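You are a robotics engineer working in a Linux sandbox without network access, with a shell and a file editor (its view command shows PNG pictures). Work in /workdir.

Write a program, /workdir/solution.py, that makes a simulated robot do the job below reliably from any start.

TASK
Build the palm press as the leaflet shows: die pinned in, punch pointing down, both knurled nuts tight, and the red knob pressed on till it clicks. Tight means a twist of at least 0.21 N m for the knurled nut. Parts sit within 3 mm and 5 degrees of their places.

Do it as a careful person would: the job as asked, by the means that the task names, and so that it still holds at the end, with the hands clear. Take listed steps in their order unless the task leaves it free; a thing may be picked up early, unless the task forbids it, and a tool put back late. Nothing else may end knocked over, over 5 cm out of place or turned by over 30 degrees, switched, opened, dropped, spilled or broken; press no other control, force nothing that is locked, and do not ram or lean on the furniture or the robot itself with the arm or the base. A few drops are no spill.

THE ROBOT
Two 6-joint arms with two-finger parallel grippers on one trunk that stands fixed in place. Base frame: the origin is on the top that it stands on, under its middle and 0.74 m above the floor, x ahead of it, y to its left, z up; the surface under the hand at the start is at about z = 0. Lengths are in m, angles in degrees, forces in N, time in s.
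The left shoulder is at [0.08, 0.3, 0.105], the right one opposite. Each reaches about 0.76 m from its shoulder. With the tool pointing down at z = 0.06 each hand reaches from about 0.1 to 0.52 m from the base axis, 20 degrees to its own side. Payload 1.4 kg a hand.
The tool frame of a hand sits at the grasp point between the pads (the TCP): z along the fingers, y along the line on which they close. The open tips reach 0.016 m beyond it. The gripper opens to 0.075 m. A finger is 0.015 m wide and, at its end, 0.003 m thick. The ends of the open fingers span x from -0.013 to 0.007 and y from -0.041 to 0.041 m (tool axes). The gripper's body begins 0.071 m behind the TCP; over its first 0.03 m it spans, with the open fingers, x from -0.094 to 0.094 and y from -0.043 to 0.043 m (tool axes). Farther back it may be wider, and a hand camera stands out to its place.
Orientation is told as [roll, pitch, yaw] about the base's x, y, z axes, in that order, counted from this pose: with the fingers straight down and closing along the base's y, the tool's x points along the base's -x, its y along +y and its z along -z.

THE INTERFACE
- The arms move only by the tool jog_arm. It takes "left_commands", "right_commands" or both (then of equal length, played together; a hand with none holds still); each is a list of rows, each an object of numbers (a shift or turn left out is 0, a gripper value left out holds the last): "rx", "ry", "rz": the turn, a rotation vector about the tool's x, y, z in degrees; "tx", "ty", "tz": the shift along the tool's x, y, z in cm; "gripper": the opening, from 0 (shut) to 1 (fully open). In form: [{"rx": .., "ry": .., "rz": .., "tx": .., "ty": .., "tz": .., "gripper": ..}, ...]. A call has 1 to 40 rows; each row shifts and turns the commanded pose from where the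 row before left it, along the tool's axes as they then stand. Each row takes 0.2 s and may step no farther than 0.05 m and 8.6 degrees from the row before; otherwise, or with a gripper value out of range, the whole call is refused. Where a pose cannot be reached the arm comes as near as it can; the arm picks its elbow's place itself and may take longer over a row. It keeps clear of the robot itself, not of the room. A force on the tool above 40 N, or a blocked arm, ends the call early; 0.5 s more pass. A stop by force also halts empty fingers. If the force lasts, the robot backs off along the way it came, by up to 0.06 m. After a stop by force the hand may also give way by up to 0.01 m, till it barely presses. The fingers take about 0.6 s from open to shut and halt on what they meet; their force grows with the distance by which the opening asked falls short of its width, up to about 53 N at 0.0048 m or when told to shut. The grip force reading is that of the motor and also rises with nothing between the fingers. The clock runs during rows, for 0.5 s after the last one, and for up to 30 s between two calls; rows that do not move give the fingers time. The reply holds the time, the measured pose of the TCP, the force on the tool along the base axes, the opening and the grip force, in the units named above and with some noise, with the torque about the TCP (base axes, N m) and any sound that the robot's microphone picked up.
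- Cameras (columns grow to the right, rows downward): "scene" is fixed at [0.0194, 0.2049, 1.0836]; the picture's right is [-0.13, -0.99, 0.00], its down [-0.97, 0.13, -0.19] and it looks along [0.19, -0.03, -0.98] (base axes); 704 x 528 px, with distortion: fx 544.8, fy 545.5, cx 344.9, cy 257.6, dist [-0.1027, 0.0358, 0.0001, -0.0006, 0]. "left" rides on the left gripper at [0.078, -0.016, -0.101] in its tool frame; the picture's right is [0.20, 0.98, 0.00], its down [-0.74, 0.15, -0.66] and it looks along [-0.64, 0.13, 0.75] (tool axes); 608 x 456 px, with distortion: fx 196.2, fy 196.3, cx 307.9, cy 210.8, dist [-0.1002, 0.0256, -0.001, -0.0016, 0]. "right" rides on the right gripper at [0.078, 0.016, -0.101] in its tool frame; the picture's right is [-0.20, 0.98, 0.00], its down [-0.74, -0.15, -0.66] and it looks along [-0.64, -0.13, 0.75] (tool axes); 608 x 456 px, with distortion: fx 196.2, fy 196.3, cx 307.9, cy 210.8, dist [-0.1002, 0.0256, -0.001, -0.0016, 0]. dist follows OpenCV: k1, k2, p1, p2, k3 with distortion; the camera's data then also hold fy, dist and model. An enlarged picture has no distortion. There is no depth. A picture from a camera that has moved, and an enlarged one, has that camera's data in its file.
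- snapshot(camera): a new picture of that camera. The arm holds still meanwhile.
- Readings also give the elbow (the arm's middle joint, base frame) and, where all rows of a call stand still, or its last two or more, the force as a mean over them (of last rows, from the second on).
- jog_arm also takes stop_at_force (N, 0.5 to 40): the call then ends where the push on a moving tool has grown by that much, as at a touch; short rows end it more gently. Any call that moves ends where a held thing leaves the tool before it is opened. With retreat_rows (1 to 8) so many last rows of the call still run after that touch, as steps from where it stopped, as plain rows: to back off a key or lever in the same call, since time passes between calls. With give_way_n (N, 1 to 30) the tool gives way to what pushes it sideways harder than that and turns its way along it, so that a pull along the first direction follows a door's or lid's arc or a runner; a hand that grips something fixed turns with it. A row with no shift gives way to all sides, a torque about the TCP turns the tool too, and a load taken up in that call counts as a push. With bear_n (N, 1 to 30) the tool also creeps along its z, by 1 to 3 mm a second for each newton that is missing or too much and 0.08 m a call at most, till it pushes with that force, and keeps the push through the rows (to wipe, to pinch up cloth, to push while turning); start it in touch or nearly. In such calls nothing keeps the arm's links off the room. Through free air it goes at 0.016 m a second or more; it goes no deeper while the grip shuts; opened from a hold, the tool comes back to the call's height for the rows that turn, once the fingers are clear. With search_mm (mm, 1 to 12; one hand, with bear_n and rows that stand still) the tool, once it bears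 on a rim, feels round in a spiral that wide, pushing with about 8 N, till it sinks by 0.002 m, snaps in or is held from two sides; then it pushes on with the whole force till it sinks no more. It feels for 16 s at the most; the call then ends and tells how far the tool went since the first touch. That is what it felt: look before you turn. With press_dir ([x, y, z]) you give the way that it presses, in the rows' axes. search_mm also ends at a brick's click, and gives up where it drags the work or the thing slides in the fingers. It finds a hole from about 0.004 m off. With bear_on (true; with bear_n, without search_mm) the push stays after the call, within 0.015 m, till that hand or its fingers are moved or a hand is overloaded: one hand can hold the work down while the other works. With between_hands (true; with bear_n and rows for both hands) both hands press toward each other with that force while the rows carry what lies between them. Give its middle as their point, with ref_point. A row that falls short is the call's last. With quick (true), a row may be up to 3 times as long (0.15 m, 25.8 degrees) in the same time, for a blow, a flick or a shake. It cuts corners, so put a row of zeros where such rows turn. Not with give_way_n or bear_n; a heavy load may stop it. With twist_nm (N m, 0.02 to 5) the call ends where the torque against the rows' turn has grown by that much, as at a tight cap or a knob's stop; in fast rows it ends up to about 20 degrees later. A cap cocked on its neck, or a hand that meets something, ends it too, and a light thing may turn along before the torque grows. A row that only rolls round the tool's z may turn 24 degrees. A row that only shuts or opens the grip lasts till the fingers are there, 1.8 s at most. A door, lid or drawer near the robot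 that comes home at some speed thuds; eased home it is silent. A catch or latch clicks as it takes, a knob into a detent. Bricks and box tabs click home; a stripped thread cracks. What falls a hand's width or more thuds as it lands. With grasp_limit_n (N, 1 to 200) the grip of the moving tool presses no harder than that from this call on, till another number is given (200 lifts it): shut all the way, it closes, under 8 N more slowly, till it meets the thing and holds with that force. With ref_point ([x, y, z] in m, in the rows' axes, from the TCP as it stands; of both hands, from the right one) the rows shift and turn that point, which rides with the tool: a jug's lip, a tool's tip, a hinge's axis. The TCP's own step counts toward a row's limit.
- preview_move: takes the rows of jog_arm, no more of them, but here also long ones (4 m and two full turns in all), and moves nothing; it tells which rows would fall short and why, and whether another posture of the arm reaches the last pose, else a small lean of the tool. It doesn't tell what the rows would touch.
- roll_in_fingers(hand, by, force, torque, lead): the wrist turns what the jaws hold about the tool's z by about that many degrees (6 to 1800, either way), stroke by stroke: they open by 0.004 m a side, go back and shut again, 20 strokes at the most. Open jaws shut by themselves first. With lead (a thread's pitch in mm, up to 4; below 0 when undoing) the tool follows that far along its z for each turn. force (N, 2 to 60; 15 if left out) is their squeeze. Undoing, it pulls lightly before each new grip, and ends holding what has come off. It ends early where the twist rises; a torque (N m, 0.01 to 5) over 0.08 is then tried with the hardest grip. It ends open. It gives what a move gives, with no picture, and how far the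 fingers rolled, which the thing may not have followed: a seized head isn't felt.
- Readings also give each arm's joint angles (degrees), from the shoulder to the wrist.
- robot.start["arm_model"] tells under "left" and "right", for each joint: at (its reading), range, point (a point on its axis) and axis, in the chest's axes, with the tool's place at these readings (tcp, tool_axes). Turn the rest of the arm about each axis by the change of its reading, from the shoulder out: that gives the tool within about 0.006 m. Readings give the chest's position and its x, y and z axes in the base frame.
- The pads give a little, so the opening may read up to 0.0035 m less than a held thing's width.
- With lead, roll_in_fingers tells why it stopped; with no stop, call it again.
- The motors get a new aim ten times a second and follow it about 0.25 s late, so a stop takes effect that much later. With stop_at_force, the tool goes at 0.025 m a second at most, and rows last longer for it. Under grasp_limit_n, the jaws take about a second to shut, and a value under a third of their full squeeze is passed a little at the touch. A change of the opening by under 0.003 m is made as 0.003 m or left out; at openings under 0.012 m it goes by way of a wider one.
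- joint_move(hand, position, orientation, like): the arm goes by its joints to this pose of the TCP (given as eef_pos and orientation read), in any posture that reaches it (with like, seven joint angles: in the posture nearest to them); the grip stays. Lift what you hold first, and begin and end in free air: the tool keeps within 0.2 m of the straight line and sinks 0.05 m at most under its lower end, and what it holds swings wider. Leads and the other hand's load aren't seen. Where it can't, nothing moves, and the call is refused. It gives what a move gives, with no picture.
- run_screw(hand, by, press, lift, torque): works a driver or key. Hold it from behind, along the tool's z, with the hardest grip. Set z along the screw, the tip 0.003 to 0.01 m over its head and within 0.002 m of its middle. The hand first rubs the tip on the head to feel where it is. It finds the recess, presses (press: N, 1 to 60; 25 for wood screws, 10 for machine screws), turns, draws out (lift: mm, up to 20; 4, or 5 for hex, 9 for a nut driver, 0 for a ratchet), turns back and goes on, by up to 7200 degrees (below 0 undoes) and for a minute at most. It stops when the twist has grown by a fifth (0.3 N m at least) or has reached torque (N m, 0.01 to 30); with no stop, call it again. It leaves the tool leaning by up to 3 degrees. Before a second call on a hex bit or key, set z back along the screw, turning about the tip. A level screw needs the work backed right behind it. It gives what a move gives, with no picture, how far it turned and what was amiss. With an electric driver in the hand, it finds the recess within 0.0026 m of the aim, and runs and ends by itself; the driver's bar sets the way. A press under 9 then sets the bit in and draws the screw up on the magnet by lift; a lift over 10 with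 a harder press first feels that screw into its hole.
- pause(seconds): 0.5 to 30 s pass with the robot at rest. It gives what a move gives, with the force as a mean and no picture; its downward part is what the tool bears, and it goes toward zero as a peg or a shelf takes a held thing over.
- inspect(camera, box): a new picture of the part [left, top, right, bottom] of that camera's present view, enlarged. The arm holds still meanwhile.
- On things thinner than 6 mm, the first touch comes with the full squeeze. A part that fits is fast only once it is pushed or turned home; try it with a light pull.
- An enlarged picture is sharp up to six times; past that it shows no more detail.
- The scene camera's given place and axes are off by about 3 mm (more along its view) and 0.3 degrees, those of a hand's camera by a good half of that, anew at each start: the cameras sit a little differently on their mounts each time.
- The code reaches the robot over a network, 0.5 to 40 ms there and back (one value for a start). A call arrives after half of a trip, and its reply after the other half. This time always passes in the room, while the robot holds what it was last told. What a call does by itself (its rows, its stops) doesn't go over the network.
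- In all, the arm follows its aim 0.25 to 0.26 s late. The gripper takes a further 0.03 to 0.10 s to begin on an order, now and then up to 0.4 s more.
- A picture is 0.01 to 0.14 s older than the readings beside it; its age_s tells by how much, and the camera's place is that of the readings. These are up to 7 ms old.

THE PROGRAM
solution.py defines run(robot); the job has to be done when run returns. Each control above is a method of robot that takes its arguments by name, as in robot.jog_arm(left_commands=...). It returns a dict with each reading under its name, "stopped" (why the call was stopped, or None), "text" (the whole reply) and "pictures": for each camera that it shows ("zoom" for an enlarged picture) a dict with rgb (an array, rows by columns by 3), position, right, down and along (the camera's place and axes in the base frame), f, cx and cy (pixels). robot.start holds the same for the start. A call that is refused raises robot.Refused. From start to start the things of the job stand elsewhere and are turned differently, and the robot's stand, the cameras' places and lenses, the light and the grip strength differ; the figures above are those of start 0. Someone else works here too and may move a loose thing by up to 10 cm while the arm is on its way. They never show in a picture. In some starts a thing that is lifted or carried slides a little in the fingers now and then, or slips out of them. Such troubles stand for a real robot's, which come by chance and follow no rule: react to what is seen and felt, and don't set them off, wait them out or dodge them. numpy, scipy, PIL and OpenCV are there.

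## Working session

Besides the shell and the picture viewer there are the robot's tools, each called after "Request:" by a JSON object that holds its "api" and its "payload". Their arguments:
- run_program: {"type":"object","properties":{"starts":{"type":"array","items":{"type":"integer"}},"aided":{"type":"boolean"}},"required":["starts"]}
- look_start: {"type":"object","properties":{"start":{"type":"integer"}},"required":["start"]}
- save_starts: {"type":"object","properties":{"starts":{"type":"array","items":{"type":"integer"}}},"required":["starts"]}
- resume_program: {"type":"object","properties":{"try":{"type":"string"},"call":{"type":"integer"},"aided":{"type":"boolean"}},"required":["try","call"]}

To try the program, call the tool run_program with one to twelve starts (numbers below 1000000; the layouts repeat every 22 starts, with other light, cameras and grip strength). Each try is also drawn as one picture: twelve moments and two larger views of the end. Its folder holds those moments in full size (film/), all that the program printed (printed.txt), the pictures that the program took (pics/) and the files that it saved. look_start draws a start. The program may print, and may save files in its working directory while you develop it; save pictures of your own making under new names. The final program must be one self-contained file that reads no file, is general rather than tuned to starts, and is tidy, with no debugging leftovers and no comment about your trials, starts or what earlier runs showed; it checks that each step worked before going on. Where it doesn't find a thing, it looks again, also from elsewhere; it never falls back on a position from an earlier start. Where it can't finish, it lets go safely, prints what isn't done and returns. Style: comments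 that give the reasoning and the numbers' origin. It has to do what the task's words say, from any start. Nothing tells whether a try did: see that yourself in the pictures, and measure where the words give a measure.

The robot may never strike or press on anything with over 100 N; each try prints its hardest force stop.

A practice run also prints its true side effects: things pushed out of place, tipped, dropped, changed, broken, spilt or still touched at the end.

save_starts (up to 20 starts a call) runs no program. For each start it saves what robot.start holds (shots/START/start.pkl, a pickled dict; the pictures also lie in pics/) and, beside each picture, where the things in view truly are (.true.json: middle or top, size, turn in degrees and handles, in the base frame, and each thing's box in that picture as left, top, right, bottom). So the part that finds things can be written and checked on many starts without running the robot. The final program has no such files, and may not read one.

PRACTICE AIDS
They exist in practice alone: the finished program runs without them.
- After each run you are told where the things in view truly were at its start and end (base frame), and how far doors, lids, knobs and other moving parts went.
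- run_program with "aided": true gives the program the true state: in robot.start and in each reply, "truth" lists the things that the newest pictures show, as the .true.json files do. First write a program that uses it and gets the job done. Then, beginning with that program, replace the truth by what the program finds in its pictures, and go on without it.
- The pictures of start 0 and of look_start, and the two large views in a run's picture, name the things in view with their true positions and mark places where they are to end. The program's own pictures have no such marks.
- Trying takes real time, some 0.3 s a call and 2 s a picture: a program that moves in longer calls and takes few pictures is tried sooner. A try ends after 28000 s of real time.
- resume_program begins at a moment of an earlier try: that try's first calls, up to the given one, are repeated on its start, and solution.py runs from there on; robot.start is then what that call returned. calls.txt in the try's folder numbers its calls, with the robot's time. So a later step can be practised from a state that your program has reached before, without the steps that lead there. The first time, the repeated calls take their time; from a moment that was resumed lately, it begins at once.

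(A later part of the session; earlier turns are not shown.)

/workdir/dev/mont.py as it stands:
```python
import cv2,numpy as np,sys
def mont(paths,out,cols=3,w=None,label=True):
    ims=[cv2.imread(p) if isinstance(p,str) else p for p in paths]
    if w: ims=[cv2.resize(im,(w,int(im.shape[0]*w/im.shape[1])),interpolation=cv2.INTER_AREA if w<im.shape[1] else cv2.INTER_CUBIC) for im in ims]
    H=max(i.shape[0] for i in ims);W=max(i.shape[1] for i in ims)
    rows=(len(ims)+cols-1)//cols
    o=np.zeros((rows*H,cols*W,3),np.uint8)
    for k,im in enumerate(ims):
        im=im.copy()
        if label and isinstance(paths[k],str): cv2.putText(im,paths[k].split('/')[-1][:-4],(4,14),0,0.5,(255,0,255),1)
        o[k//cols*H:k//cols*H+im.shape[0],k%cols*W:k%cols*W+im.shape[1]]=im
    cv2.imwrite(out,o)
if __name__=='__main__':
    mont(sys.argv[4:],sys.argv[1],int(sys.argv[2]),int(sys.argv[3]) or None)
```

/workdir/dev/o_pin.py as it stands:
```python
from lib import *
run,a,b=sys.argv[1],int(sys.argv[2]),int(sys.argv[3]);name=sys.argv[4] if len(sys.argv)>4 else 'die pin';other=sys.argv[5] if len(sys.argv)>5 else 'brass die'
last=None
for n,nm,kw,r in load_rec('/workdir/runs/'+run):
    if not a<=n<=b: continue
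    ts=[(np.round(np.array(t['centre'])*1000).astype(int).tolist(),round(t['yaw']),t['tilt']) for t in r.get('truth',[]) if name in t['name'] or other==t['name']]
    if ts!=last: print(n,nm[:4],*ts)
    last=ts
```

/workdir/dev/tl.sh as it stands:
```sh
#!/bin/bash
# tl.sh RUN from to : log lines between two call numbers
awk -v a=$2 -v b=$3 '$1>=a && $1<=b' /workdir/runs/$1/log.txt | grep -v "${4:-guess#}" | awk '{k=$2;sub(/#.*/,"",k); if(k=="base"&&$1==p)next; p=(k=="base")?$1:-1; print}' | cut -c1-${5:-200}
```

```bash
cd /workdir/dev; cat src/55_finding.py
```

```text
# ---------------------------------------------------------------- finding things on the table

CELL = 2 * MM
TABLE_TOP = np.moveaxis(np.mgrid[-0.06:0.68:CELL, -0.68:0.62:CELL, 0.01:0.011], 0, -1)[:, :, 0]
# A thing's score is the sum of two shares: of its paint and edges, and of the edges that fit within
# a pixel. From LIKELY on it is kept, and from SURE on it needs no second look.
LIKELY, SURE = 1.0, 1.27


def among_things(table, camera, picture, *but):
    """Tell the picture what stands in its view: the things known for sure and the robot itself."""
    things = [thing for thing in table.standing(*but) if thing.score > SURE] + MAST
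    for arm in table.arms:
        things += table.bodies(arm)[:1] if arm is camera else table.bodies(arm, PARKED)
        if arm.held and arm.held not in but:
            things.append(Thing(arm.held.kind, arm.pose @ arm.grip))
    picture.hiders = picture.hiders + [(thing.kind.solids, thing.T) for thing in things]
    return picture


def ways_to_lie(kind, rest):
    """This rest at each heading, 12 degrees apart, that looks different."""
    still = kind.round and abs(rest[2, 2]) > 0.99
    half = any(abs((rest @ alike @ inv(rest))[2, 2] - 1) < 0.01 for alike in kind.alike[1:])
    return [spin(yaw * DEG) @ rest for yaw in ((0,) if still else range(0, 180 if half else 360, 12))]


def guesses(table, view, patch, kinds, whole):
    """Each way in which one of the kinds could lie so that its paint, or the `whole`, makes this patch."""
    pixel, area = view.project(patch.mean(0)), len(patch) * CELL ** 2
    for kind in kinds:
        # Parts are laid out upright, but for the ram plate, which tips off its narrow punch.
        rests = kind.rests if kind in table.astray or kind is RAM else kind.rests[:1]
        floors = (0, PLATE_TOP * MM) if kind in table.astray else (0,)
        for (number, rest), floor in itertools.product(enumerate(rests), floors):
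            for T in ways_to_lie(kind, raised(rest, floor)):
                shape = apply(T, kind.corners if whole else kind.painted)
                middle = (shape.min(0) + shape.max(0)) / 2
                move = view.on_level(pixel, middle[2])[0] - middle
                shadow = view.on_level(view.project(shape + move), patch[:, 2].mean())[:, :2]
                # Part of it may be hidden, or it may run together with a neighbour.
                if (0.3 < area / cv2.contourArea(cv2.convexHull(np.float32(shadow))) < 3
                        and (kind not in PARTS or from_arms(move) < 0.6 and abs(table.floor(move) - floor) < MM)):
                    yield number > 0, Thing(kind, pose(at=move) @ T)


def doubt_of(T, across, yaw):
    """The covariance of a lying thing's pose; height and lean are open where it is propped up."""
    propped = np.abs(T[2, :3]).max() < np.cos(3 * DEG)
    return spread(across, 4, 5, yaw) if propped else spread(across, 1, 0.5, yaw)


def in_view(picture, kind, T):
    """1 if three quarters of the thing show. A few edges of a hidden thing may fit by chance."""
    return min(picture.shows(apply(T, kind.skin)).mean() / 0.75, 1)


def best_of(picture, finds):
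    """The find with the best score; between close ones of its kind the picture's details decide."""
    best = max(finds, key=lambda thing: thing.score, default=None)
    close = [thing for thing in finds if thing.kind is best.kind and thing.score > best.score - 0.3]
    return max(close, key=lambda thing: evidence(thing.kind.solids, thing.T, picture), default=None)


def best_guess(picture, options, slide, tries=2):
    """The option that the picture bears out best, after each has been slid and fitted; or None."""
    clues, slid, fitted = {}, [], []
    for thing in options:
        kind = thing.kind
        if kind not in clues:
            clues[kind] = Clues(picture, thing.middle, kind.radius / 25)
        slid.append((*clues[kind].slide(kind, thing.T, slide), kind))
    slid.sort(key=lambda result: -result[0])
    slid = sorted(((merit * in_view(picture, kind, T), T, kind) for merit, T, kind in slid[:20]),
                  key=lambda result: -result[0])
    for kind in clues:
        for merit, T, _ in [result for result in slid if result[2] is kind][:tries]:
            if merit > max(0.25, 0.7 * slid[0][0]):
                start = clues[kind].slide(kind, T, 4 * MM)[1]
                reaches = np.array([4, 3, 2, 1.2]) / clues[kind].scale
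                doubt = spread(15, 15, 5, 6) if picture.rough else doubt_of(T, 6, 6)
                T, agreement, _ = fit(kind.solids, start, [picture], doubt,
                                      [*np.maximum(reaches, 3), 3, 2], kind.middle)
                score = (clues[kind].match(kind, T, 1)[0] + agreement) * in_view(picture, kind, T)
                sunk = apply(start, kind.corners)[:, 2].min() - apply(T, kind.corners)[:, 2].min()
                if T[2, :3] @ start[2, :3] > np.cos(15 * DEG) and (sunk < 5 * MM or picture.rough):
                    fitted.append(Thing(kind, T, float(score)))
    if options: note("guess", picture, *((lambda t: (t.kind, t.T))(max(fitted, key=lambda t: t.score)) if fitted else ()), n=len(options), best=sorted([(round(t.score, 2), t.kind.name) for t in fitted])[::-1][:3], at=options[0].middle)
    return best_of(picture, fitted)


def suspicion(table, thing):
    """What to take off a find's score where chance fits are common."""
    # The white margin of the leaflet, with its printed lines, looks like a pale part on its side.
    at_leaflet = thing.kind.paint == "pale" and lean_of(thing.T) > 20 * DEG and any(
        leaflet.distance(thing.skin).min() < 8 * MM for leaflet in table.best(LEAFLET))
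    again = any(other.kind is thing.kind and norm(other.middle - thing.middle) < 20 * MM for other in table.disproved)
    return 0.4 * at_leaflet + 0.25 * again


def admit(table, thing):
    """Take a find into the list of things, unless a better one takes the same room."""
    if thing is None or thing.score < LIKELY:
        return False
    rivals = [other for other in table.standing() if other.overlaps(thing)]
    if any(rival.score >= thing.score or rival.built or rival is table.base for rival in rivals):
        return False
    table.things = [other for other in table.things if other not in rivals] + [thing]
    return True


def find_leaflet(table, pictures):
    """Try the leaflet all over the far table: bright paper, a dark green panel, darker table round it.

    Its upper half is left out, since the wall behind is as bright.
    """
    rest = LEAFLET.rests[0]
    paper = np.array([(0, y, z) for y in range(-200, 201, 50) for z in (6, 95, 140)])
    panel = np.array([(0, y, z) for y in (-168, -140, -100, -73) for z in (19, 48, 76)])
    around = np.array([(0, y, -14) for y in range(-200, 201, 50)] + [(0, y, z) for y in (222, -222) for z in (10, 30)])
    places, yaws = np.mgrid[0.4:0.66:0.008, -0.4:0.4:0.01, 0:1].reshape(3, -1).T, np.arange(-30, 31, 3) * DEG
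    merit = np.zeros((len(yaws), len(places)))
    for picture in pictures:
        bright = ramp(picture.smooth.sum(2) / picture.grey.sum(), 1.1, 1.5)
        green = paints(picture.smooth, picture.grey, 40)["green"]
        for (k, yaw), (points, image) in itertools.product(
                enumerate(yaws), ((paper, bright), (panel, (green + 1 - bright) / 2), (around, 1 - bright))):
            pixels = np.float32(picture.project(apply(spin(yaw) @ rest, points * MM) + places[:, None]))
            merit[k] += cv2.remap(image, pixels, None, cv2.INTER_LINEAR, borderValue=0.3).mean(1) / 3 / len(pictures)
    # Plain table under a plain wall reaches two thirds.
    if merit.max() > 0.74:
        k, n = np.unravel_index(merit.argmax(), merit.shape)
        T = fit(LEAFLET.solids, pose(rz(yaws[k]), places[n]) @ rest, pictures, spread(6, 0.5, 0.5, 2),
                (6, 4, 3, 2), LEAFLET.middle)[0]
        note("leaflet", pictures[1], LEAFLET, T, merit=merit.max(), at=apply(T, LEAFLET.middle))
        table.things.append(Thing(LEAFLET, T))


def identify(table, camera, wide, paint, patch, kinds):
    """What makes this patch of paint, if anything known does. Upright things are tried first."""
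    if paint is None:
        kinds = [kind for kind in lacking(table, kinds) if kind in table.astray]
    options = list(guesses(table, wide, patch, [kind for kind in kinds if paint in (kind.paint, None)], paint is None))
    if not options:
        return None
    points = np.vstack([patch[::5], *(thing.corners for _, thing in options)])
    picture = among_things(table, camera, camera.look(points))
    keep_patch(picture, paint or "blot", patch)
    slide, finds = 0.8 * np.linalg.norm(patch - patch.mean(0), axis=1).max() + 4 * MM, []
    for tipped in (False, True):
        if found := best_guess(picture, [thing for other, thing in options if other == tipped], slide, 2 + 2 * tipped):
            found.score -= suspicion(table, found)
            if found.score > SURE + 0.15 and found.kind not in table.astray and not tipped:
                return found
            finds.append(found)
    return best_of(picture, finds)


def find_rod(table, camera, block):
    """The rod is hard to see by its paint, so try it in each of the block's two holes."""
    options = [Thing(ROD, block.T @ shift(x * MM, 0, 6 * MM)) for x in (26.5, -26.5)]
    if all(in_view(camera.view(), ROD, rod.T) == 1 for rod in options):
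        picture = among_things(table, camera, camera.look(np.vstack([rod.corners for rod in options])), block)
        picture.hiders.append(([Box((-50, 50), (-25, 25), (0, 21))], block.T))
        admit(table, best_guess(picture, options, 3 * MM))


def survey(table, camera, kinds=LOOSE):
    """Add the things that show in this camera's view. Returns the places that were not made out."""
    wide = among_things(table, camera, camera.snapshot())
    keep_patch(wide, None, None)
    kinds = [kind for kind in kinds if sum(thing.built for thing in table.best(kind)) < kind.count]
    # What has fallen may lie on the plate of the press as well, so that is searched just over its top.
    ground = TABLE_TOP.copy()
    thorough = table.astray & set(lacking(table, kinds))
    if thorough:
        ground[table.floor(ground) > 0, 2] = (PLATE_TOP + 1) * MM
    pixels = wide.project(ground).astype(np.float32)
    # A hand's camera judges nothing from a view that is flatter than 30 degrees.
    rays = ground - wide.eye
    framed = (((pixels > 2) & (pixels < wide.size - 3)).all(2) & (rays @ wide.T[:3, 2] > 0)
              & (np.linalg.norm(rays[..., :2], axis=2) < (2.5 if camera is table.scene else 1.75) * wide.eye[2]))
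    if table.base:
        framed &= ground[..., 1] < table.base.T[1, 3] + LEFT_EDGE
    image = cv2.remap(wide.rgb, pixels, None, cv2.INTER_LINEAR, borderMode=cv2.BORDER_REPLICATE)
    image, unsure = cv2.blur(np.float32(image), (2, 2)), []
    masks = paints(image, wide.grey, 70 * MM / CELL)
    if thorough:
        # Paint does not show a white part in sunlight, or the dark rod.
        masks[None] = blots(image, 50 * MM / CELL)
    for paint, sure in masks.items():
        left, changed = (sure > 0.5) & framed & ((paint != "green") | (table.floor(ground) == 0)), True
        for _ in range(12):
            if changed:
                covered = left.copy()
                covered[left] = ~wide.shows(ground[left])
                left &= cv2.dilate(np.uint8(covered), np.ones((5, 5), np.uint8)) == 0
                # Slivers along known things go; holes and shadows within one thing are bridged.
                left = cv2.morphologyEx(np.uint8(left), cv2.MORPH_OPEN, np.ones((3, 3), np.uint8)) > 0
                labels = cv2.connectedComponents(cv2.dilate(np.uint8(left), np.ones((3, 3), np.uint8)))[1]
            patch = left & (labels == np.bincount(labels[left], minlength=1).argmax())
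            if patch.sum() < 15:
                break
            found = identify(table, camera, wide, paint, ground[patch], kinds)
            changed = admit(table, found)
            if changed:
                wide.hiders.append((found.kind.solids, found.T))
            else:
                left &= ~patch
            if found and 0.6 < found.score < SURE:
                unsure.append(np.r_[found.middle[:2], table.floor(found.middle) + 12 * MM])
    for block in table.best(BLOCK) if ROD in lacking(table, kinds) else ():
        find_rod(table, camera, block)
    return unsure


def lacking(table, kinds):
    """Those of the kinds of which not every one has been seen for sure."""
    return [kind for kind in kinds if sum(thing.score > SURE for thing in table.best(kind)) < kind.count]


def lookouts(table):
    """Postures with the hand about 0.2 m high and bent down as far as it goes."""
    for arm, swing, (shoulder, elbow), roll in itertools.product(
            table.arms, range(-105, 106, 15), ((-25, 106), (10, 70)), (-100, -50, 0, 50, 100)):
        yield arm, np.array([swing, shoulder, elbow, 84, 90, roll]) * DEG


def well_seen(table, arm, q, spots):
    """Which spots of the table the hand's camera sees steeply and near enough from joint angles q."""
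    view = among_things(table, arm, arm.view(arm.error.tool(q)[0]))
    rays = spots - view.eye
    near = np.linalg.norm(rays[:, :2], axis=1) < 1.5 * view.eye[2]
    near[near] = view.shows(spots[near], 25) & view.shows(spots[near] + 30 * MM * UP, 25)
    return near


def look_over(table, kinds, centre=(0.25, 0), radius=1.0):
    """Survey the table round this point, from lookout after lookout, till these kinds are found."""
    spots = TABLE_TOP[5::20, 5::20].reshape(-1, 3)
    spots = spots + np.outer(table.floor(spots) + 2 * MM, UP)
    spots = spots[(np.linalg.norm(spots[:, :2] - centre[:2], axis=1) < radius)
                  & (from_arms(spots) < 0.56) & (from_arms(spots) > 0.06)
                  & (spots[:, 1] < table.base.T[1, 3] + LEFT_EDGE)]
    options = [(arm, q + table.random.normal(0, 1.5 * DEG, 6) * [3, 1, 1, 0, 0, 3])
               for arm, q in lookouts(table) if arm.held is None]
    least, doubted = max(len(spots) // 100, 1), []
    for _ in range(12):
        sure = [thing for thing in table.standing() if thing.score > SURE]
        spots = spots[nearest(spots[:, None], sure + MAST) > 10 * MM]
        if not lacking(table, kinds) or not len(spots):
            break
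        seen = [well_seen(table, arm, q, spots).sum() for arm, q in options]
        for k in np.argsort(seen)[::-1]:
            arm, q = options[k]
            if table.clearance(arm, q, FULL_GAP, table.standing())[0] > 25 * MM:
                break
        if seen[k] < least:
            break
        del options[k]
        table.travel(arm, q, FULL_GAP)
        unsure = survey(table, arm)
        note("lookout", side=arm.side, q=str(np.round(q / DEG)), gain=int(seen[k]), of=len(spots), lack=[k.name for k in lacking(table, kinds)])
        spots = spots[~well_seen(table, arm, q, spots)]
        # What was not made out gets a second look, from elsewhere.
        for place in unsure:
            if sum(norm(place - other) < 30 * MM for other in doubted) < 2:
                doubted.append(place)
                spots = np.vstack([spots, np.tile(place, (8, 1))])
    if not lacking(table, PARTS):
        table.things = [thing for thing in table.things if thing in table.best(thing.kind)]
```

```bash
cd /workdir/dev; awk '$1<190' /workdir/runs/038_start144/log.txt | grep "collar\|spring\|lookout\|state\|TROUBLE" | cut -c1-200 | head -60; ls /workdir/runs/038_start144/v | head -20
```

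```text
60 guess#30 spring n=33 best=[(1.65, 'spring'), (1.44, 'collar')] at=[488.3  -25.06   9.85]
61 guess#31 spring n=32 best=[(0.45, 'spring'), (0.36, 'die'), (0.28, 'die')] at=[391.6   88.37   9.85]
62 guess#32 spring n=32 best=[(1.56, 'spring'), (1.37, 'collar')] at=[233.49 323.11   9.85]
63 guess#33 collar n=10 best=[(0.68, 'collar'), (0.56, 'die'), (0.53, 'spring')] at=[ 188.86 -326.25    9.85]
64 guess#34 spring n=16 best=[(0.7, 'spring'), (0.61, 'collar'), (0.57, 'die')] at=[402.32 216.82   9.85]
65 guess#35 collar n=2 best=[(1.68, 'collar'), (1.26, 'spring')] at=[292.5   21.86  10.  ]
66 guess#36 spring n=2 best=[(1.59, 'spring'), (1.53, 'collar')] at=[99.07 98.37 10.  ]
67 lookout  side=right q=[66.  8. 70. 84. 90. 99.] gain=180 of=456 lack=['collar', 'spacer', 'crosshead', 'knurled nut', 'push rod', 'pin block']
75 lookout  side=right q=[-28. -26. 103.  84.  90.  44.] gain=132 of=281 lack=['collar', 'spacer', 'knurled nut', 'push rod']
78 lookout  side=right q=[ 79.   8.  66.  84.  90. -97.] gain=53 of=155 lack=['collar', 'spacer', 'knurled nut', 'push rod']
86 lookout  side=right q=[-14. -26. 106.  84.  90. 103.] gain=34 of=102 lack=['collar', 'knurled nut']
94 lookout  side=left q=[-34. -24. 107.  84.  90.  51.] gain=23 of=68 lack=['collar', 'knurled nut']
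100 guess#58 spring n=2 best=[(0.68, 'spring')] at=[406.28 220.68  10.  ]
101 lookout  side=left q=[ 33.  10.  72.  84.  90. -94.] gain=14 of=45 lack=['collar', 'knurled nut']
110 lookout  side=right q=[ 71. -27. 105.  84.  90.  96.] gain=13 of=39 lack=['collar', 'knurled nut']
121 lookout  side=left q=[ -11.    9.   70.   84.   90. -100.] gain=12 of=34 lack=['collar', 'knurled nut']
128 guess#76 collar n=2 best=[(0.65, 'collar')] at=[405.85 217.16  10.  ]
129 guess#77 collar n=3 best=[(0.75, 'collar'), (0.58, 'push rod')] at=[591.48 326.58  10.  ]
129 lookout  side=right q=[  50.   10.   70.   84.   90. -107.] gain=24 of=46 lack=['collar', 'knurled nut']
140 guess#86 spring n=7 best=[(0.57, 'spring'), (0.4, 'die'), (0.38, 'die')] at=[409.56 222.15   9.85]
141 lookout  side=left q=[  -7.  -23.  108.   84.   90. -102.] gain=9 of=30 lack=['collar', 'knurled nut']
146 lookout  side=left q=[ -29.    8.   71.   84.   90. -102.] gain=16 of=37 lack=['collar', 'knurled nut']
156 lookout  side=right q=[48. 10. 71. 84. 90. -2.] gain=10 of=29 lack=['collar', 'knurled nut']
156 state  x=(0,)
001.pkl
002.pkl
003.pkl
004.pkl
005.pkl
006.pkl
007.pkl
008.pkl
009.pkl
010.pkl
011.pkl
012.pkl
013.pkl
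014.pkl
015.pkl
016.pkl
017.pkl
018.pkl
019.pkl
020.pkl
```

View /workdir/runs/038_start144/film.png

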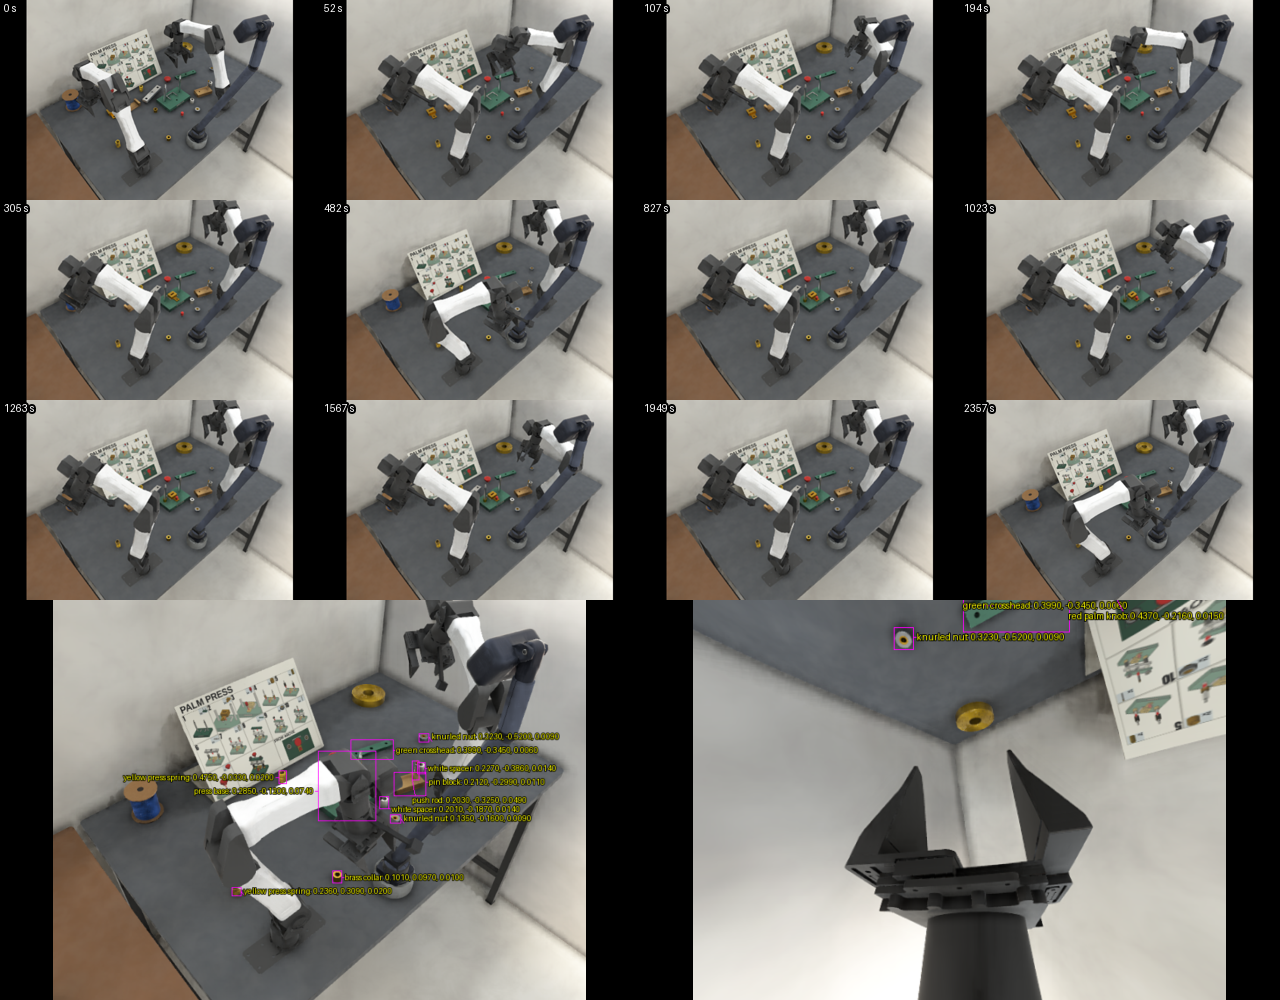

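```bash
cd /workdir/dev; grep -n "state \|TROUBLE" /workdir/runs/038_start113/log.txt | cut -c1-150 | tail -9; awk '$1>=560' /workdir/runs/038_start113/log.txt | grep "nut\|TROUBLE\|state" | grep -v "stroke\|twist\|held#" | cut -c1-200 | awk '!/guess/ || /at=\[ ?(4[6-9]|5[0-2])[0-9]/' | head -70
```

```text
326:482 state  x=(8,)
356:528 state  x=(9,)
379:566 state  x=(10,)
385:577 TROUBLE  why=the left arm stopped: stopped in row 7 (left hand): the held thing left the tool; the commanded pose is now the measured one
462:732 state  x=(11,)
800:997 TROUBLE  why=the knurled nut is not where it was seen
1164:1294 TROUBLE  why=the knurled nut is not where it was seen
1487:1561 TROUBLE  why=no grip brings the knurled nut to its place
1759:1788 TROUBLE  why=the knurled nut is not where it was seen
566 state  x=(10,)
566 =====plan knurled nut merit=695.40 at=[476.67 -21.67   9.01] lean=0 how=('left', 0, 20, -60, 20, -13, 0) release=0.00
570 lying#210 knurled nut merit=0.75 ag=0.60 moved=[-1.77 -3.03  1.33  0.11 -0.04  0.  ] at=[474.89 -24.72  10.33]
572 lying#211 knurled nut merit=0.67 ag=0.58 moved=[-0.37  0.95  1.93  0.15 -0.02 -0.04] at=[474.52 -23.8   12.26]
577 TROUBLE  why=the left arm stopped: stopped in row 7 (left hand): the held thing left the tool; the commanded pose is now the measured one
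586 guess#214 knurled nut n=61 best=[(1.17, 'knurled nut'), (1.09, 'knurled nut'), (1.08, 'knurled nut')] at=[ 524.69 -147.53    9.  ]
587 guess#215 knurled nut n=1 best=[(1.1, 'knurled nut')] at=[515.42  35.68   9.  ]
587 guess#216 knurled nut n=61 best=[(1.29, 'knurled nut'), (0.88, 'knurled nut'), (0.86, 'knurled nut')] at=[520.75  40.8    9.  ]
591 guess#221 knurled nut n=36 best=[(0.54, 'knurled nut'), (0.52, 'knurled nut'), (0.49, 'knurled nut')] at=[ 517.3  -150.09    9.  ]
592 guess#222 knurled nut n=1 best=[(1.11, 'knurled nut')] at=[498.63  15.49   9.  ]
592 guess#223 knurled nut n=51 best=[(0.87, 'knurled nut'), (0.79, 'knurled nut'), (0.79, 'knurled nut')] at=[498.63  15.49   9.  ]
593 guess#225 knurled nut n=61 best=[(0.8, 'knurled nut'), (0.78, 'knurled nut'), (0.76, 'knurled nut')] at=[514.4  151.95   9.  ]
596 lookout  side=right q=[18.  8. 69. 84. 90.  1.] gain=30 of=36 lack=['knurled nut']
606 lookout  side=left q=[  40.   12.   71.   84.   90. -106.] gain=24 of=30 lack=['knurled nut']
612 lookout  side=right q=[-34. -28. 105.  84.  90.  96.] gain=8 of=14 lack=['knurled nut']
612 =====plan knurled nut merit=662.68 at=[476.96  35.42   9.05] lean=0 how=('left', 0, 30, 30, 30, -28, 0) release=0.00
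616 lying#243 knurled nut merit=0.73 ag=0.67 moved=[ 0.14 -3.28  1.84 -0.18 -0.02 -0.01] at=[477.1   32.18  10.9 ]
616 guess#244 knurled nut n=63 best=[(1.39, 'knurled nut'), (1.38, 'knurled nut'), (0.79, 'knurled nut')] at=[477.1   32.18  10.9 ]
618 lying#245 knurled nut merit=0.74 ag=0.67 moved=[-0.19 -0.36  0.21  0.   -0.09 -0.  ] at=[476.89  31.81  11.1 ]
732 after#258 knurled nut ag=0.70 off=[-0.73  0.55  0.1   0.01  0.31  0.  ] shown=0.94
732 state  x=(11,)
737 guess#260 knurled nut n=61 best=[(1.2, 'knurled nut'), (1.2, 'knurled nut'), (0.9, 'knurled nut')] at=[ 524.09 -142.46    9.  ]
739 guess#264 knurled nut n=61 best=[(0.96, 'knurled nut'), (0.94, 'knurled nut'), (0.92, 'knurled nut')] at=[517.87 168.     9.  ]
744 guess#271 knurled nut n=61 best=[(1.23, 'knurled nut'), (1.16, 'knurled nut'), (0.92, 'knurled nut')] at=[ 520.36 -140.03    9.  ]
745 guess#272 knurled nut n=1 best=[(0.92, 'knurled nut')] at=[496.23   5.8    9.  ]
745 guess#273 knurled nut n=61 best=[(0.92, 'knurled nut'), (0.91, 'knurled nut'), (0.91, 'knurled nut')] at=[496.23   5.8    9.  ]
747 guess#277 knurled nut n=61 best=[(1.06, 'knurled nut'), (0.96, 'knurled nut'), (0.94, 'knurled nut')] at=[523.57 181.31   9.  ]
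749 lookout  side=right q=[ 67.   7.  70.  84.  90. 108.] gain=169 of=474 lack=['knurled nut']
752 guess#282 knurled nut n=61 best=[(1.11, 'knurled nut'), (0.91, 'knurled nut'), (0.77, 'knurled nut')] at=[ 525.26 -195.34    9.  ]
757 guess#290 knurled nut n=61 best=[(1.18, 'knurled nut'), (0.94, 'knurled nut'), (0.86, 'knurled nut')] at=[ 516.9 -198.9    9. ]
758 lookout  side=right q=[-17. -23. 103.  84.  90.  50.] gain=123 of=337 lack=['knurled nut']
763 guess#293 knurled nut n=61 best=[(0.8, 'knurled nut'), (0.77, 'knurled nut'), (0.69, 'knurled nut')] at=[522.19 170.97   9.  ]
766 guess#297 knurled nut n=61 best=[(0.65, 'knurled nut'), (0.59, 'knurled nut'), (0.54, 'knurled nut')] at=[517.81 172.35   9.  ]
768 lookout  side=left q=[ -48.  -25.  105.   84.   90. -113.] gain=86 of=230 lack=['knurled nut']
777 guess#310 knurled nut n=1 best=[(1.08, 'knurled nut')] at=[510.42  11.91   9.  ]
777 guess#311 knurled nut n=61 best=[(1.35, 'knurled nut'), (0.93, 'knurled nut'), (0.71, 'knurled nut')] at=[510.42  11.91   9.  ]
778 guess#313 knurled nut n=61 best=[(0.6, 'knurled nut'), (0.6, 'knurled nut'), (0.57, 'knurled nut')] at=[516.52 143.02   9.  ]
780 lookout  side=left q=[   2.    8.   72.   84.   90. -103.] gain=64 of=164 lack=['knurled nut']
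783 guess#318 knurled nut n=61 best=[(1.19, 'knurled nut'), (0.96, 'knurled nut'), (0.91, 'knurled nut')] at=[ 524.41 -121.51    9.  ]
784 guess#320 knurled nut n=61 best=[(0.86, 'knurled nut'), (0.79, 'knurled nut'), (0.75, 'knurled nut')] at=[521.5   93.11   9.  ]
788 guess#325 knurled nut n=61 best=[(1.19, 'knurled nut'), (1.17, 'knurled nut'), (0.96, 'knurled nut')] at=[ 517.94 -139.47    9.  ]
791 lookout  side=left q=[13.  9. 72. 84. 90.  3.] gain=45 of=132 lack=['knurled nut']
797 guess#334 knurled nut n=61 best=[(1.03, 'knurled nut'), (0.97, 'knurled nut'), (0.97, 'knurled nut')] at=[ 523.94 -155.01    9.  ]
801 guess#340 knurled nut n=61 best=[(1.01, 'knurled nut'), (0.93, 'knurled nut'), (0.88, 'knurled nut')] at=[ 520.37 -168.44    9.  ]
807 lookout  side=right q=[-30.  11.  68.  84.  90. -97.] gain=42 of=95 lack=['knurled nut']
810 guess#352 knurled nut n=61 best=[(1.1, 'knurled nut'), (1.09, 'knurled nut'), (1.02, 'knurled nut')] at=[ 525.12 -149.5     9.  ]
811 guess#353 knurled nut n=1 best=[(0.48, 'knurled nut')] at=[514.83  61.54   9.  ]
811 guess#354 knurled nut n=61 best=[(0.83, 'knurled nut'), (0.73, 'knurled nut'), (0.71, 'knurled nut')] at=[520.81  66.36   9.  ]
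815 guess#359 knurled nut n=34 best=[(0.47, 'knurled nut'), (0.47, 'knurled nut'), (0.46, 'knurled nut')] at=[ 516.87 -147.88    9.  ]
816 guess#361 knurled nut n=61 best=[(0.85, 'knurled nut'), (0.84, 'knurled nut'), (0.81, 'knurled nut')] at=[504.89   7.12   9.  ]
822 lookout  side=right q=[32.  9. 69. 84. 90.  1.] gain=26 of=69 lack=['knurled nut']
830 lookout  side=right q=[ 23.  10.  69.  84.  90. -98.] gain=18 of=59 lack=['knurled nut']
836 guess#382 knurled nut n=1 best=[(0.5, 'knurled nut')] at=[ 515.23 -136.14    9.  ]
836 guess#383 knurled nut n=61 best=[(1.05, 'knurled nut'), (0.87, 'knurled nut'), (0.86, 'knurled nut')] at=[ 523.76 -141.04    9.  ]
837 guess#384 knurled nut n=25 best=[(0.82, 'knurled nut'), (0.79, 'knurled nut'), (0.77, 'knurled nut')] at=[510.55 156.92  14.52]
840 guess#387 knurled nut n=1 best=[(0.57, 'knurled nut')] at=[ 519.95 -136.46    9.  ]
840 guess#388 knurled nut n=61 best=[(1.1, 'knurled nut'), (0.86, 'knurled nut'), (0.79, 'knurled nut')] at=[ 519.95 -136.46    9.  ]
841 guess#390 knurled nut n=61 best=[(1.03, 'knurled nut'), (0.85, 'knurled nut'), (0.73, 'knurled nut')] at=[504.26  63.83   9.  ]
842 guess#391 knurled nut n=1 best=[(0.46, 'knurled nut')] at=[511.94 163.98   9.  ]
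842 guess#392 knurled nut n=61 best=[(0.8, 'knurled nut'), (0.79, 'knurled nut'), (0.79, 'knurled nut')] at=[511.94 163.98   9.  ]
844 lookout  side=left q=[71. 10. 70. 84. 90.  3.] gain=19 of=65 lack=['knurled nut']
851 guess#401 knurled nut n=61 best=[(1.06, 'knurled nut'), (1.03, 'knurled nut'), (0.88, 'knurled nut')] at=[ 525.84 -186.78    9.  ]
852 guess#402 knurled nut n=1 best=[(0.51, 'knurled nut')] at=[ 479.21 -625.1     9.  ]
852 guess#403 knurled nut n=61 best=[(0.99, 'knurled nut'), (0.8, 'knurled nut'), (0.55, 'knurled nut')] at=[ 483.83 -630.66    9.  ]
856 guess#410 knurled nut n=61 best=[(1.05, 'knurled nut'), (1.01, 'knurled nut'), (0.83, 'knurled nut')] at=[ 518.04 -188.94    9.  ]
859 lookout  side=right q=[-27.  11.  71.  84.  90.   5.] gain=14 of=46 lack=['knurled nut']
863 guess#419 knurled nut n=61 best=[(0.62, 'knurled nut'), (0.58, 'knurled nut'), (0.35, 'knurled nut')] at=[ 494.47 -642.05    9.  ]
873 guess#437 knurled nut n=8 best=[(0.64, 'knurled nut'), (0.64, 'knurled nut'), (0.55, 'knurled nut')] at=[ 490.16 -630.48   14.52]
873 lookout  side=right q=[-29.  12.  68.  84.  90. 101.] gain=36 of=64 lack=['knurled nut']
879 lookout  side=right q=[-45. -24. 108.  84.  90.  53.] gain=16 of=44 lack=['knurled nut']
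```

```bash
cd /workdir/dev; R=/workdir/runs/038_start113; ./tl.sh 038_start113 566 592 xxx | cut -c1-190 | head -30; python3 o_pin.py 038_start113 566 600 "knurled" 2>&1 | head -30; ls $R/n | grep -E "^0*(210|211|215|216|272|273|310|311|214|361)[_.]"
```

```text
566 after#209 crosshead ag=0.91 off=[-0.58 -0.29 -0.8   0.13  0.13 -0.12] shown=0.94
566 state  x=(10,)
566 =====plan knurled nut merit=695.40 at=[476.67 -21.67   9.01] lean=0 how=('left', 0, 20, -60, 20, -13, 0) release=0.00
570 lying#210 knurled nut merit=0.75 ag=0.60 moved=[-1.77 -3.03  1.33  0.11 -0.04  0.  ] at=[474.89 -24.72  10.33]
572 lying#211 knurled nut merit=0.67 ag=0.58 moved=[-0.37  0.95  1.93  0.15 -0.02 -0.04] at=[474.52 -23.8   12.26]
575 shut  gap=27.9mm force=58.50 aim=[-0.17  0.09  0.11 -0.02 -0.    0.  ] pulled=[ 0.2  -0.43  2.38 -0.11 -0.19 -0.07]
576 held#212 knurled nut ag=0.72 moved=[-0.41  0.14  2.38 -0.19  0.05 -0.02] grip=[ 1.73 -0.25 12.2 ]
577 TROUBLE  why=the left arm stopped: stopped in row 7 (left hand): the held thing left the tool; the commanded pose is now the measured one
586 guess#213  n=1 best=[] at=[ 519.28 -148.84    9.  ]
586 guess#214 knurled nut n=61 best=[(1.17, 'knurled nut'), (1.09, 'knurled nut'), (1.08, 'knurled nut')] at=[ 524.69 -147.53    9.  ]
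587 guess#215 knurled nut n=1 best=[(1.1, 'knurled nut')] at=[515.42  35.68   9.  ]
587 guess#216 knurled nut n=61 best=[(1.29, 'knurled nut'), (0.88, 'knurled nut'), (0.86, 'knurled nut')] at=[520.75  40.8    9.  ]
588 guess#217 push rod n=1 best=[(0.65, 'push rod')] at=[365.71  67.02  42.5 ]
589 guess#218 push rod n=1 best=[(0.54, 'push rod')] at=[ 505.29 -377.62   42.5 ]
590 guess#219 push rod n=1 best=[(0.85, 'push rod')] at=[447.25 -40.19  42.5 ]
591 guess#220  n=1 best=[] at=[ 517.3  -150.09    9.  ]
591 guess#221 knurled nut n=36 best=[(0.54, 'knurled nut'), (0.52, 'knurled nut'), (0.49, 'knurled nut')] at=[ 517.3  -150.09    9.  ]
592 guess#222 knurled nut n=1 best=[(1.11, 'knurled nut')] at=[498.63  15.49   9.  ]
592 guess#223 knurled nut n=51 best=[(0.87, 'knurled nut'), (0.79, 'knurled nut'), (0.79, 'knurled nut')] at=[498.63  15.49   9.  ]
566 insp ([281, -20, 34], -90, 0) ([476, 23, 9], -154, 0) ([472, -33, 9], -35, 0)
575 jog_ ([281, -20, 34], -90, 0) ([476, 23, 9], -154, 0) ([472, -33, 12], -35, 0)
577 jog_ ([281, -20, 34], -90, 0) ([476, 23, 9], -154, 0) ([499, -4, 9], -59, 180)
210_lying.jpg
211_lying.jpg
214_guess.jpg
215_guess.jpg
216_guess.jpg
272_guess.jpg
273_guess.jpg
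310_guess.jpg
311_guess.jpg
361_guess.jpg
```

```bash
cd /workdir/runs/038_start113/n; python3 /workdir/dev/mont.py m1 4 400 214_guess.jpg 215_guess.jpg 216_guess.jpg 222_guess.jpg 272_guess.jpg 273_guess.jpg 310_guess.jpg 311_guess.jpg; ls /workdir/view/m1*
```

```text
/workdir/view/m12.png
/workdir/view/m18.pngTraceback (most recent call last):
  File "/workdir/dev/mont.py", line 14, in <module>
    mont(sys.argv[4:],sys.argv[1],int(sys.argv[2]),int(sys.argv[3]) or None)
    ~~~~^^^^^^^^^^^^^^^^^^^^^^^^^^^^^^^^^^^^^^^^^^^^^^^^^^^^^^^^^^^^^^^^^^^^
  File "/workdir/dev/mont.py", line 12, in mont
    cv2.imwrite(out,o)
    ~~~~~~~~~~~^^^^^^^
cv2.error: OpenCV(4.12.0) /io/opencv/modules/imgcodecs/src/loadsave.cpp:1051: error: (-2:Unspecified error) could not find a writer for the specified extension in function 'imwrite_'
```

View /workdir/view/m1.png

```text
The path /workdir/view/m1.png does not exist. Please provide a valid path.
```

```bash
cd /workdir/runs/038_start113/n; python3 /workdir/dev/mont.py /workdir/view/m1.png 4 400 214_guess.jpg 215_guess.jpg 216_guess.jpg 222_guess.jpg 272_guess.jpg 273_guess.jpg 310_guess.jpg 311_guess.jpg
```

```text
(no output)
```

View /workdir/view/m1.png

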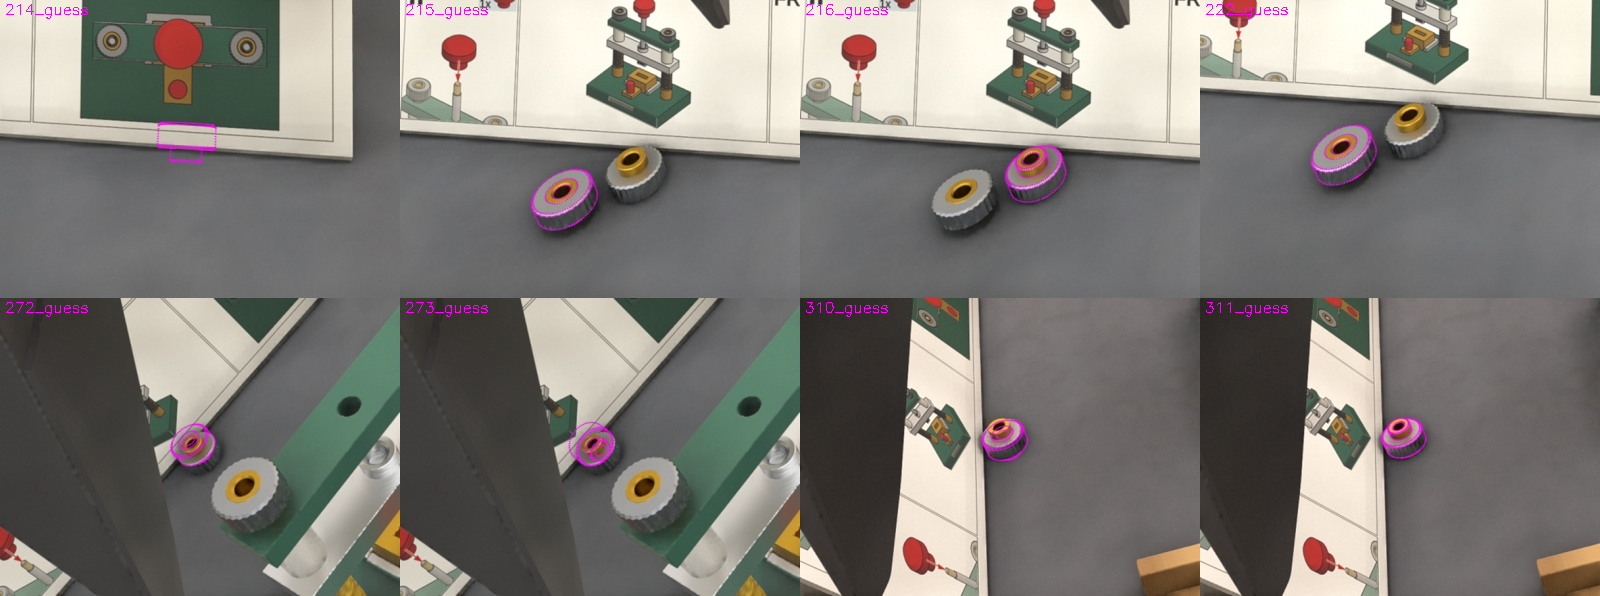

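```bash
cd /workdir/dev; ls t_*.py; for f in t_r*.py; do echo "## $f"; cat $f; done | head -60; grep -h "leaflet#" /workdir/runs/038_*/log.txt | cut -c1-120; for d in /workdir/runs/03[78]_*; do echo $(basename $d) $(grep -c lookout $d/log.txt) $(grep "state  x=(0,)" $d/log.txt | cut -d' ' -f1) $(awk '/state  x=\(0/{exit} /lookout/{l=$0} END{print l}' $d/log.txt | sed 's/.*lack=//'); done
```

```text
t_cal.py
t_common.py
t_pv.py
t_seq.py
t_settle.py
t_views.py
t_x.py
## t_r*.py
45 leaflet#18 leaflet merit=0.83 at=[590.67 -21.5  133.18]
47 leaflet#18 leaflet merit=0.85 at=[567.06  10.35 133.1 ]
45 leaflet#18 leaflet merit=0.77 at=[ 540.05 -120.49  133.13]
47 leaflet#18 leaflet merit=0.81 at=[552.17 -75.5  133.11]
45 leaflet#18 leaflet merit=0.86 at=[533.43 142.15 133.13]
47 leaflet#18 leaflet merit=0.76 at=[558.28 -25.73 133.11]
47 leaflet#18 leaflet merit=0.88 at=[586.33 -61.34 133.16]
45 leaflet#18 leaflet merit=0.77 at=[571.16 -24.82 133.07]
45 leaflet#18 leaflet merit=0.85 at=[592.62 -25.35 133.16]
45 leaflet#18 leaflet merit=0.87 at=[525.88 -80.55 133.12]
47 leaflet#18 leaflet merit=0.78 at=[567.02   9.05 133.13]
45 leaflet#18 leaflet merit=0.87 at=[566.7  127.08 133.05]
037_start113 5 90 []
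037_start124 14 106 ['spring']
037_start125 7 91 []
037_start129 4 85 []
037_start130 5 79 []
037_start132 6 100 []
037_start133 8 100 []
037_start134 7 102 []
037_start135 13 105 ['knurled nut']
037_start136 7 88 []
037_start137 7 100 []
037_start138 12 134 ['knurled nut']
038_start113 105 109 []
038_start124 9 116 []
038_start129 6 90 []
038_start139 5 97 []
038_start140 5 86 []
038_start141 5 89 []
038_start142 11 142 []
038_start143 6 106 []
038_start144 147 156 ['collar', 'knurled nut']
038_start145 5 90 []
038_start146 7 86 []
038_start147 4 85 []cat: 't_r*.py': No such file or directory
```

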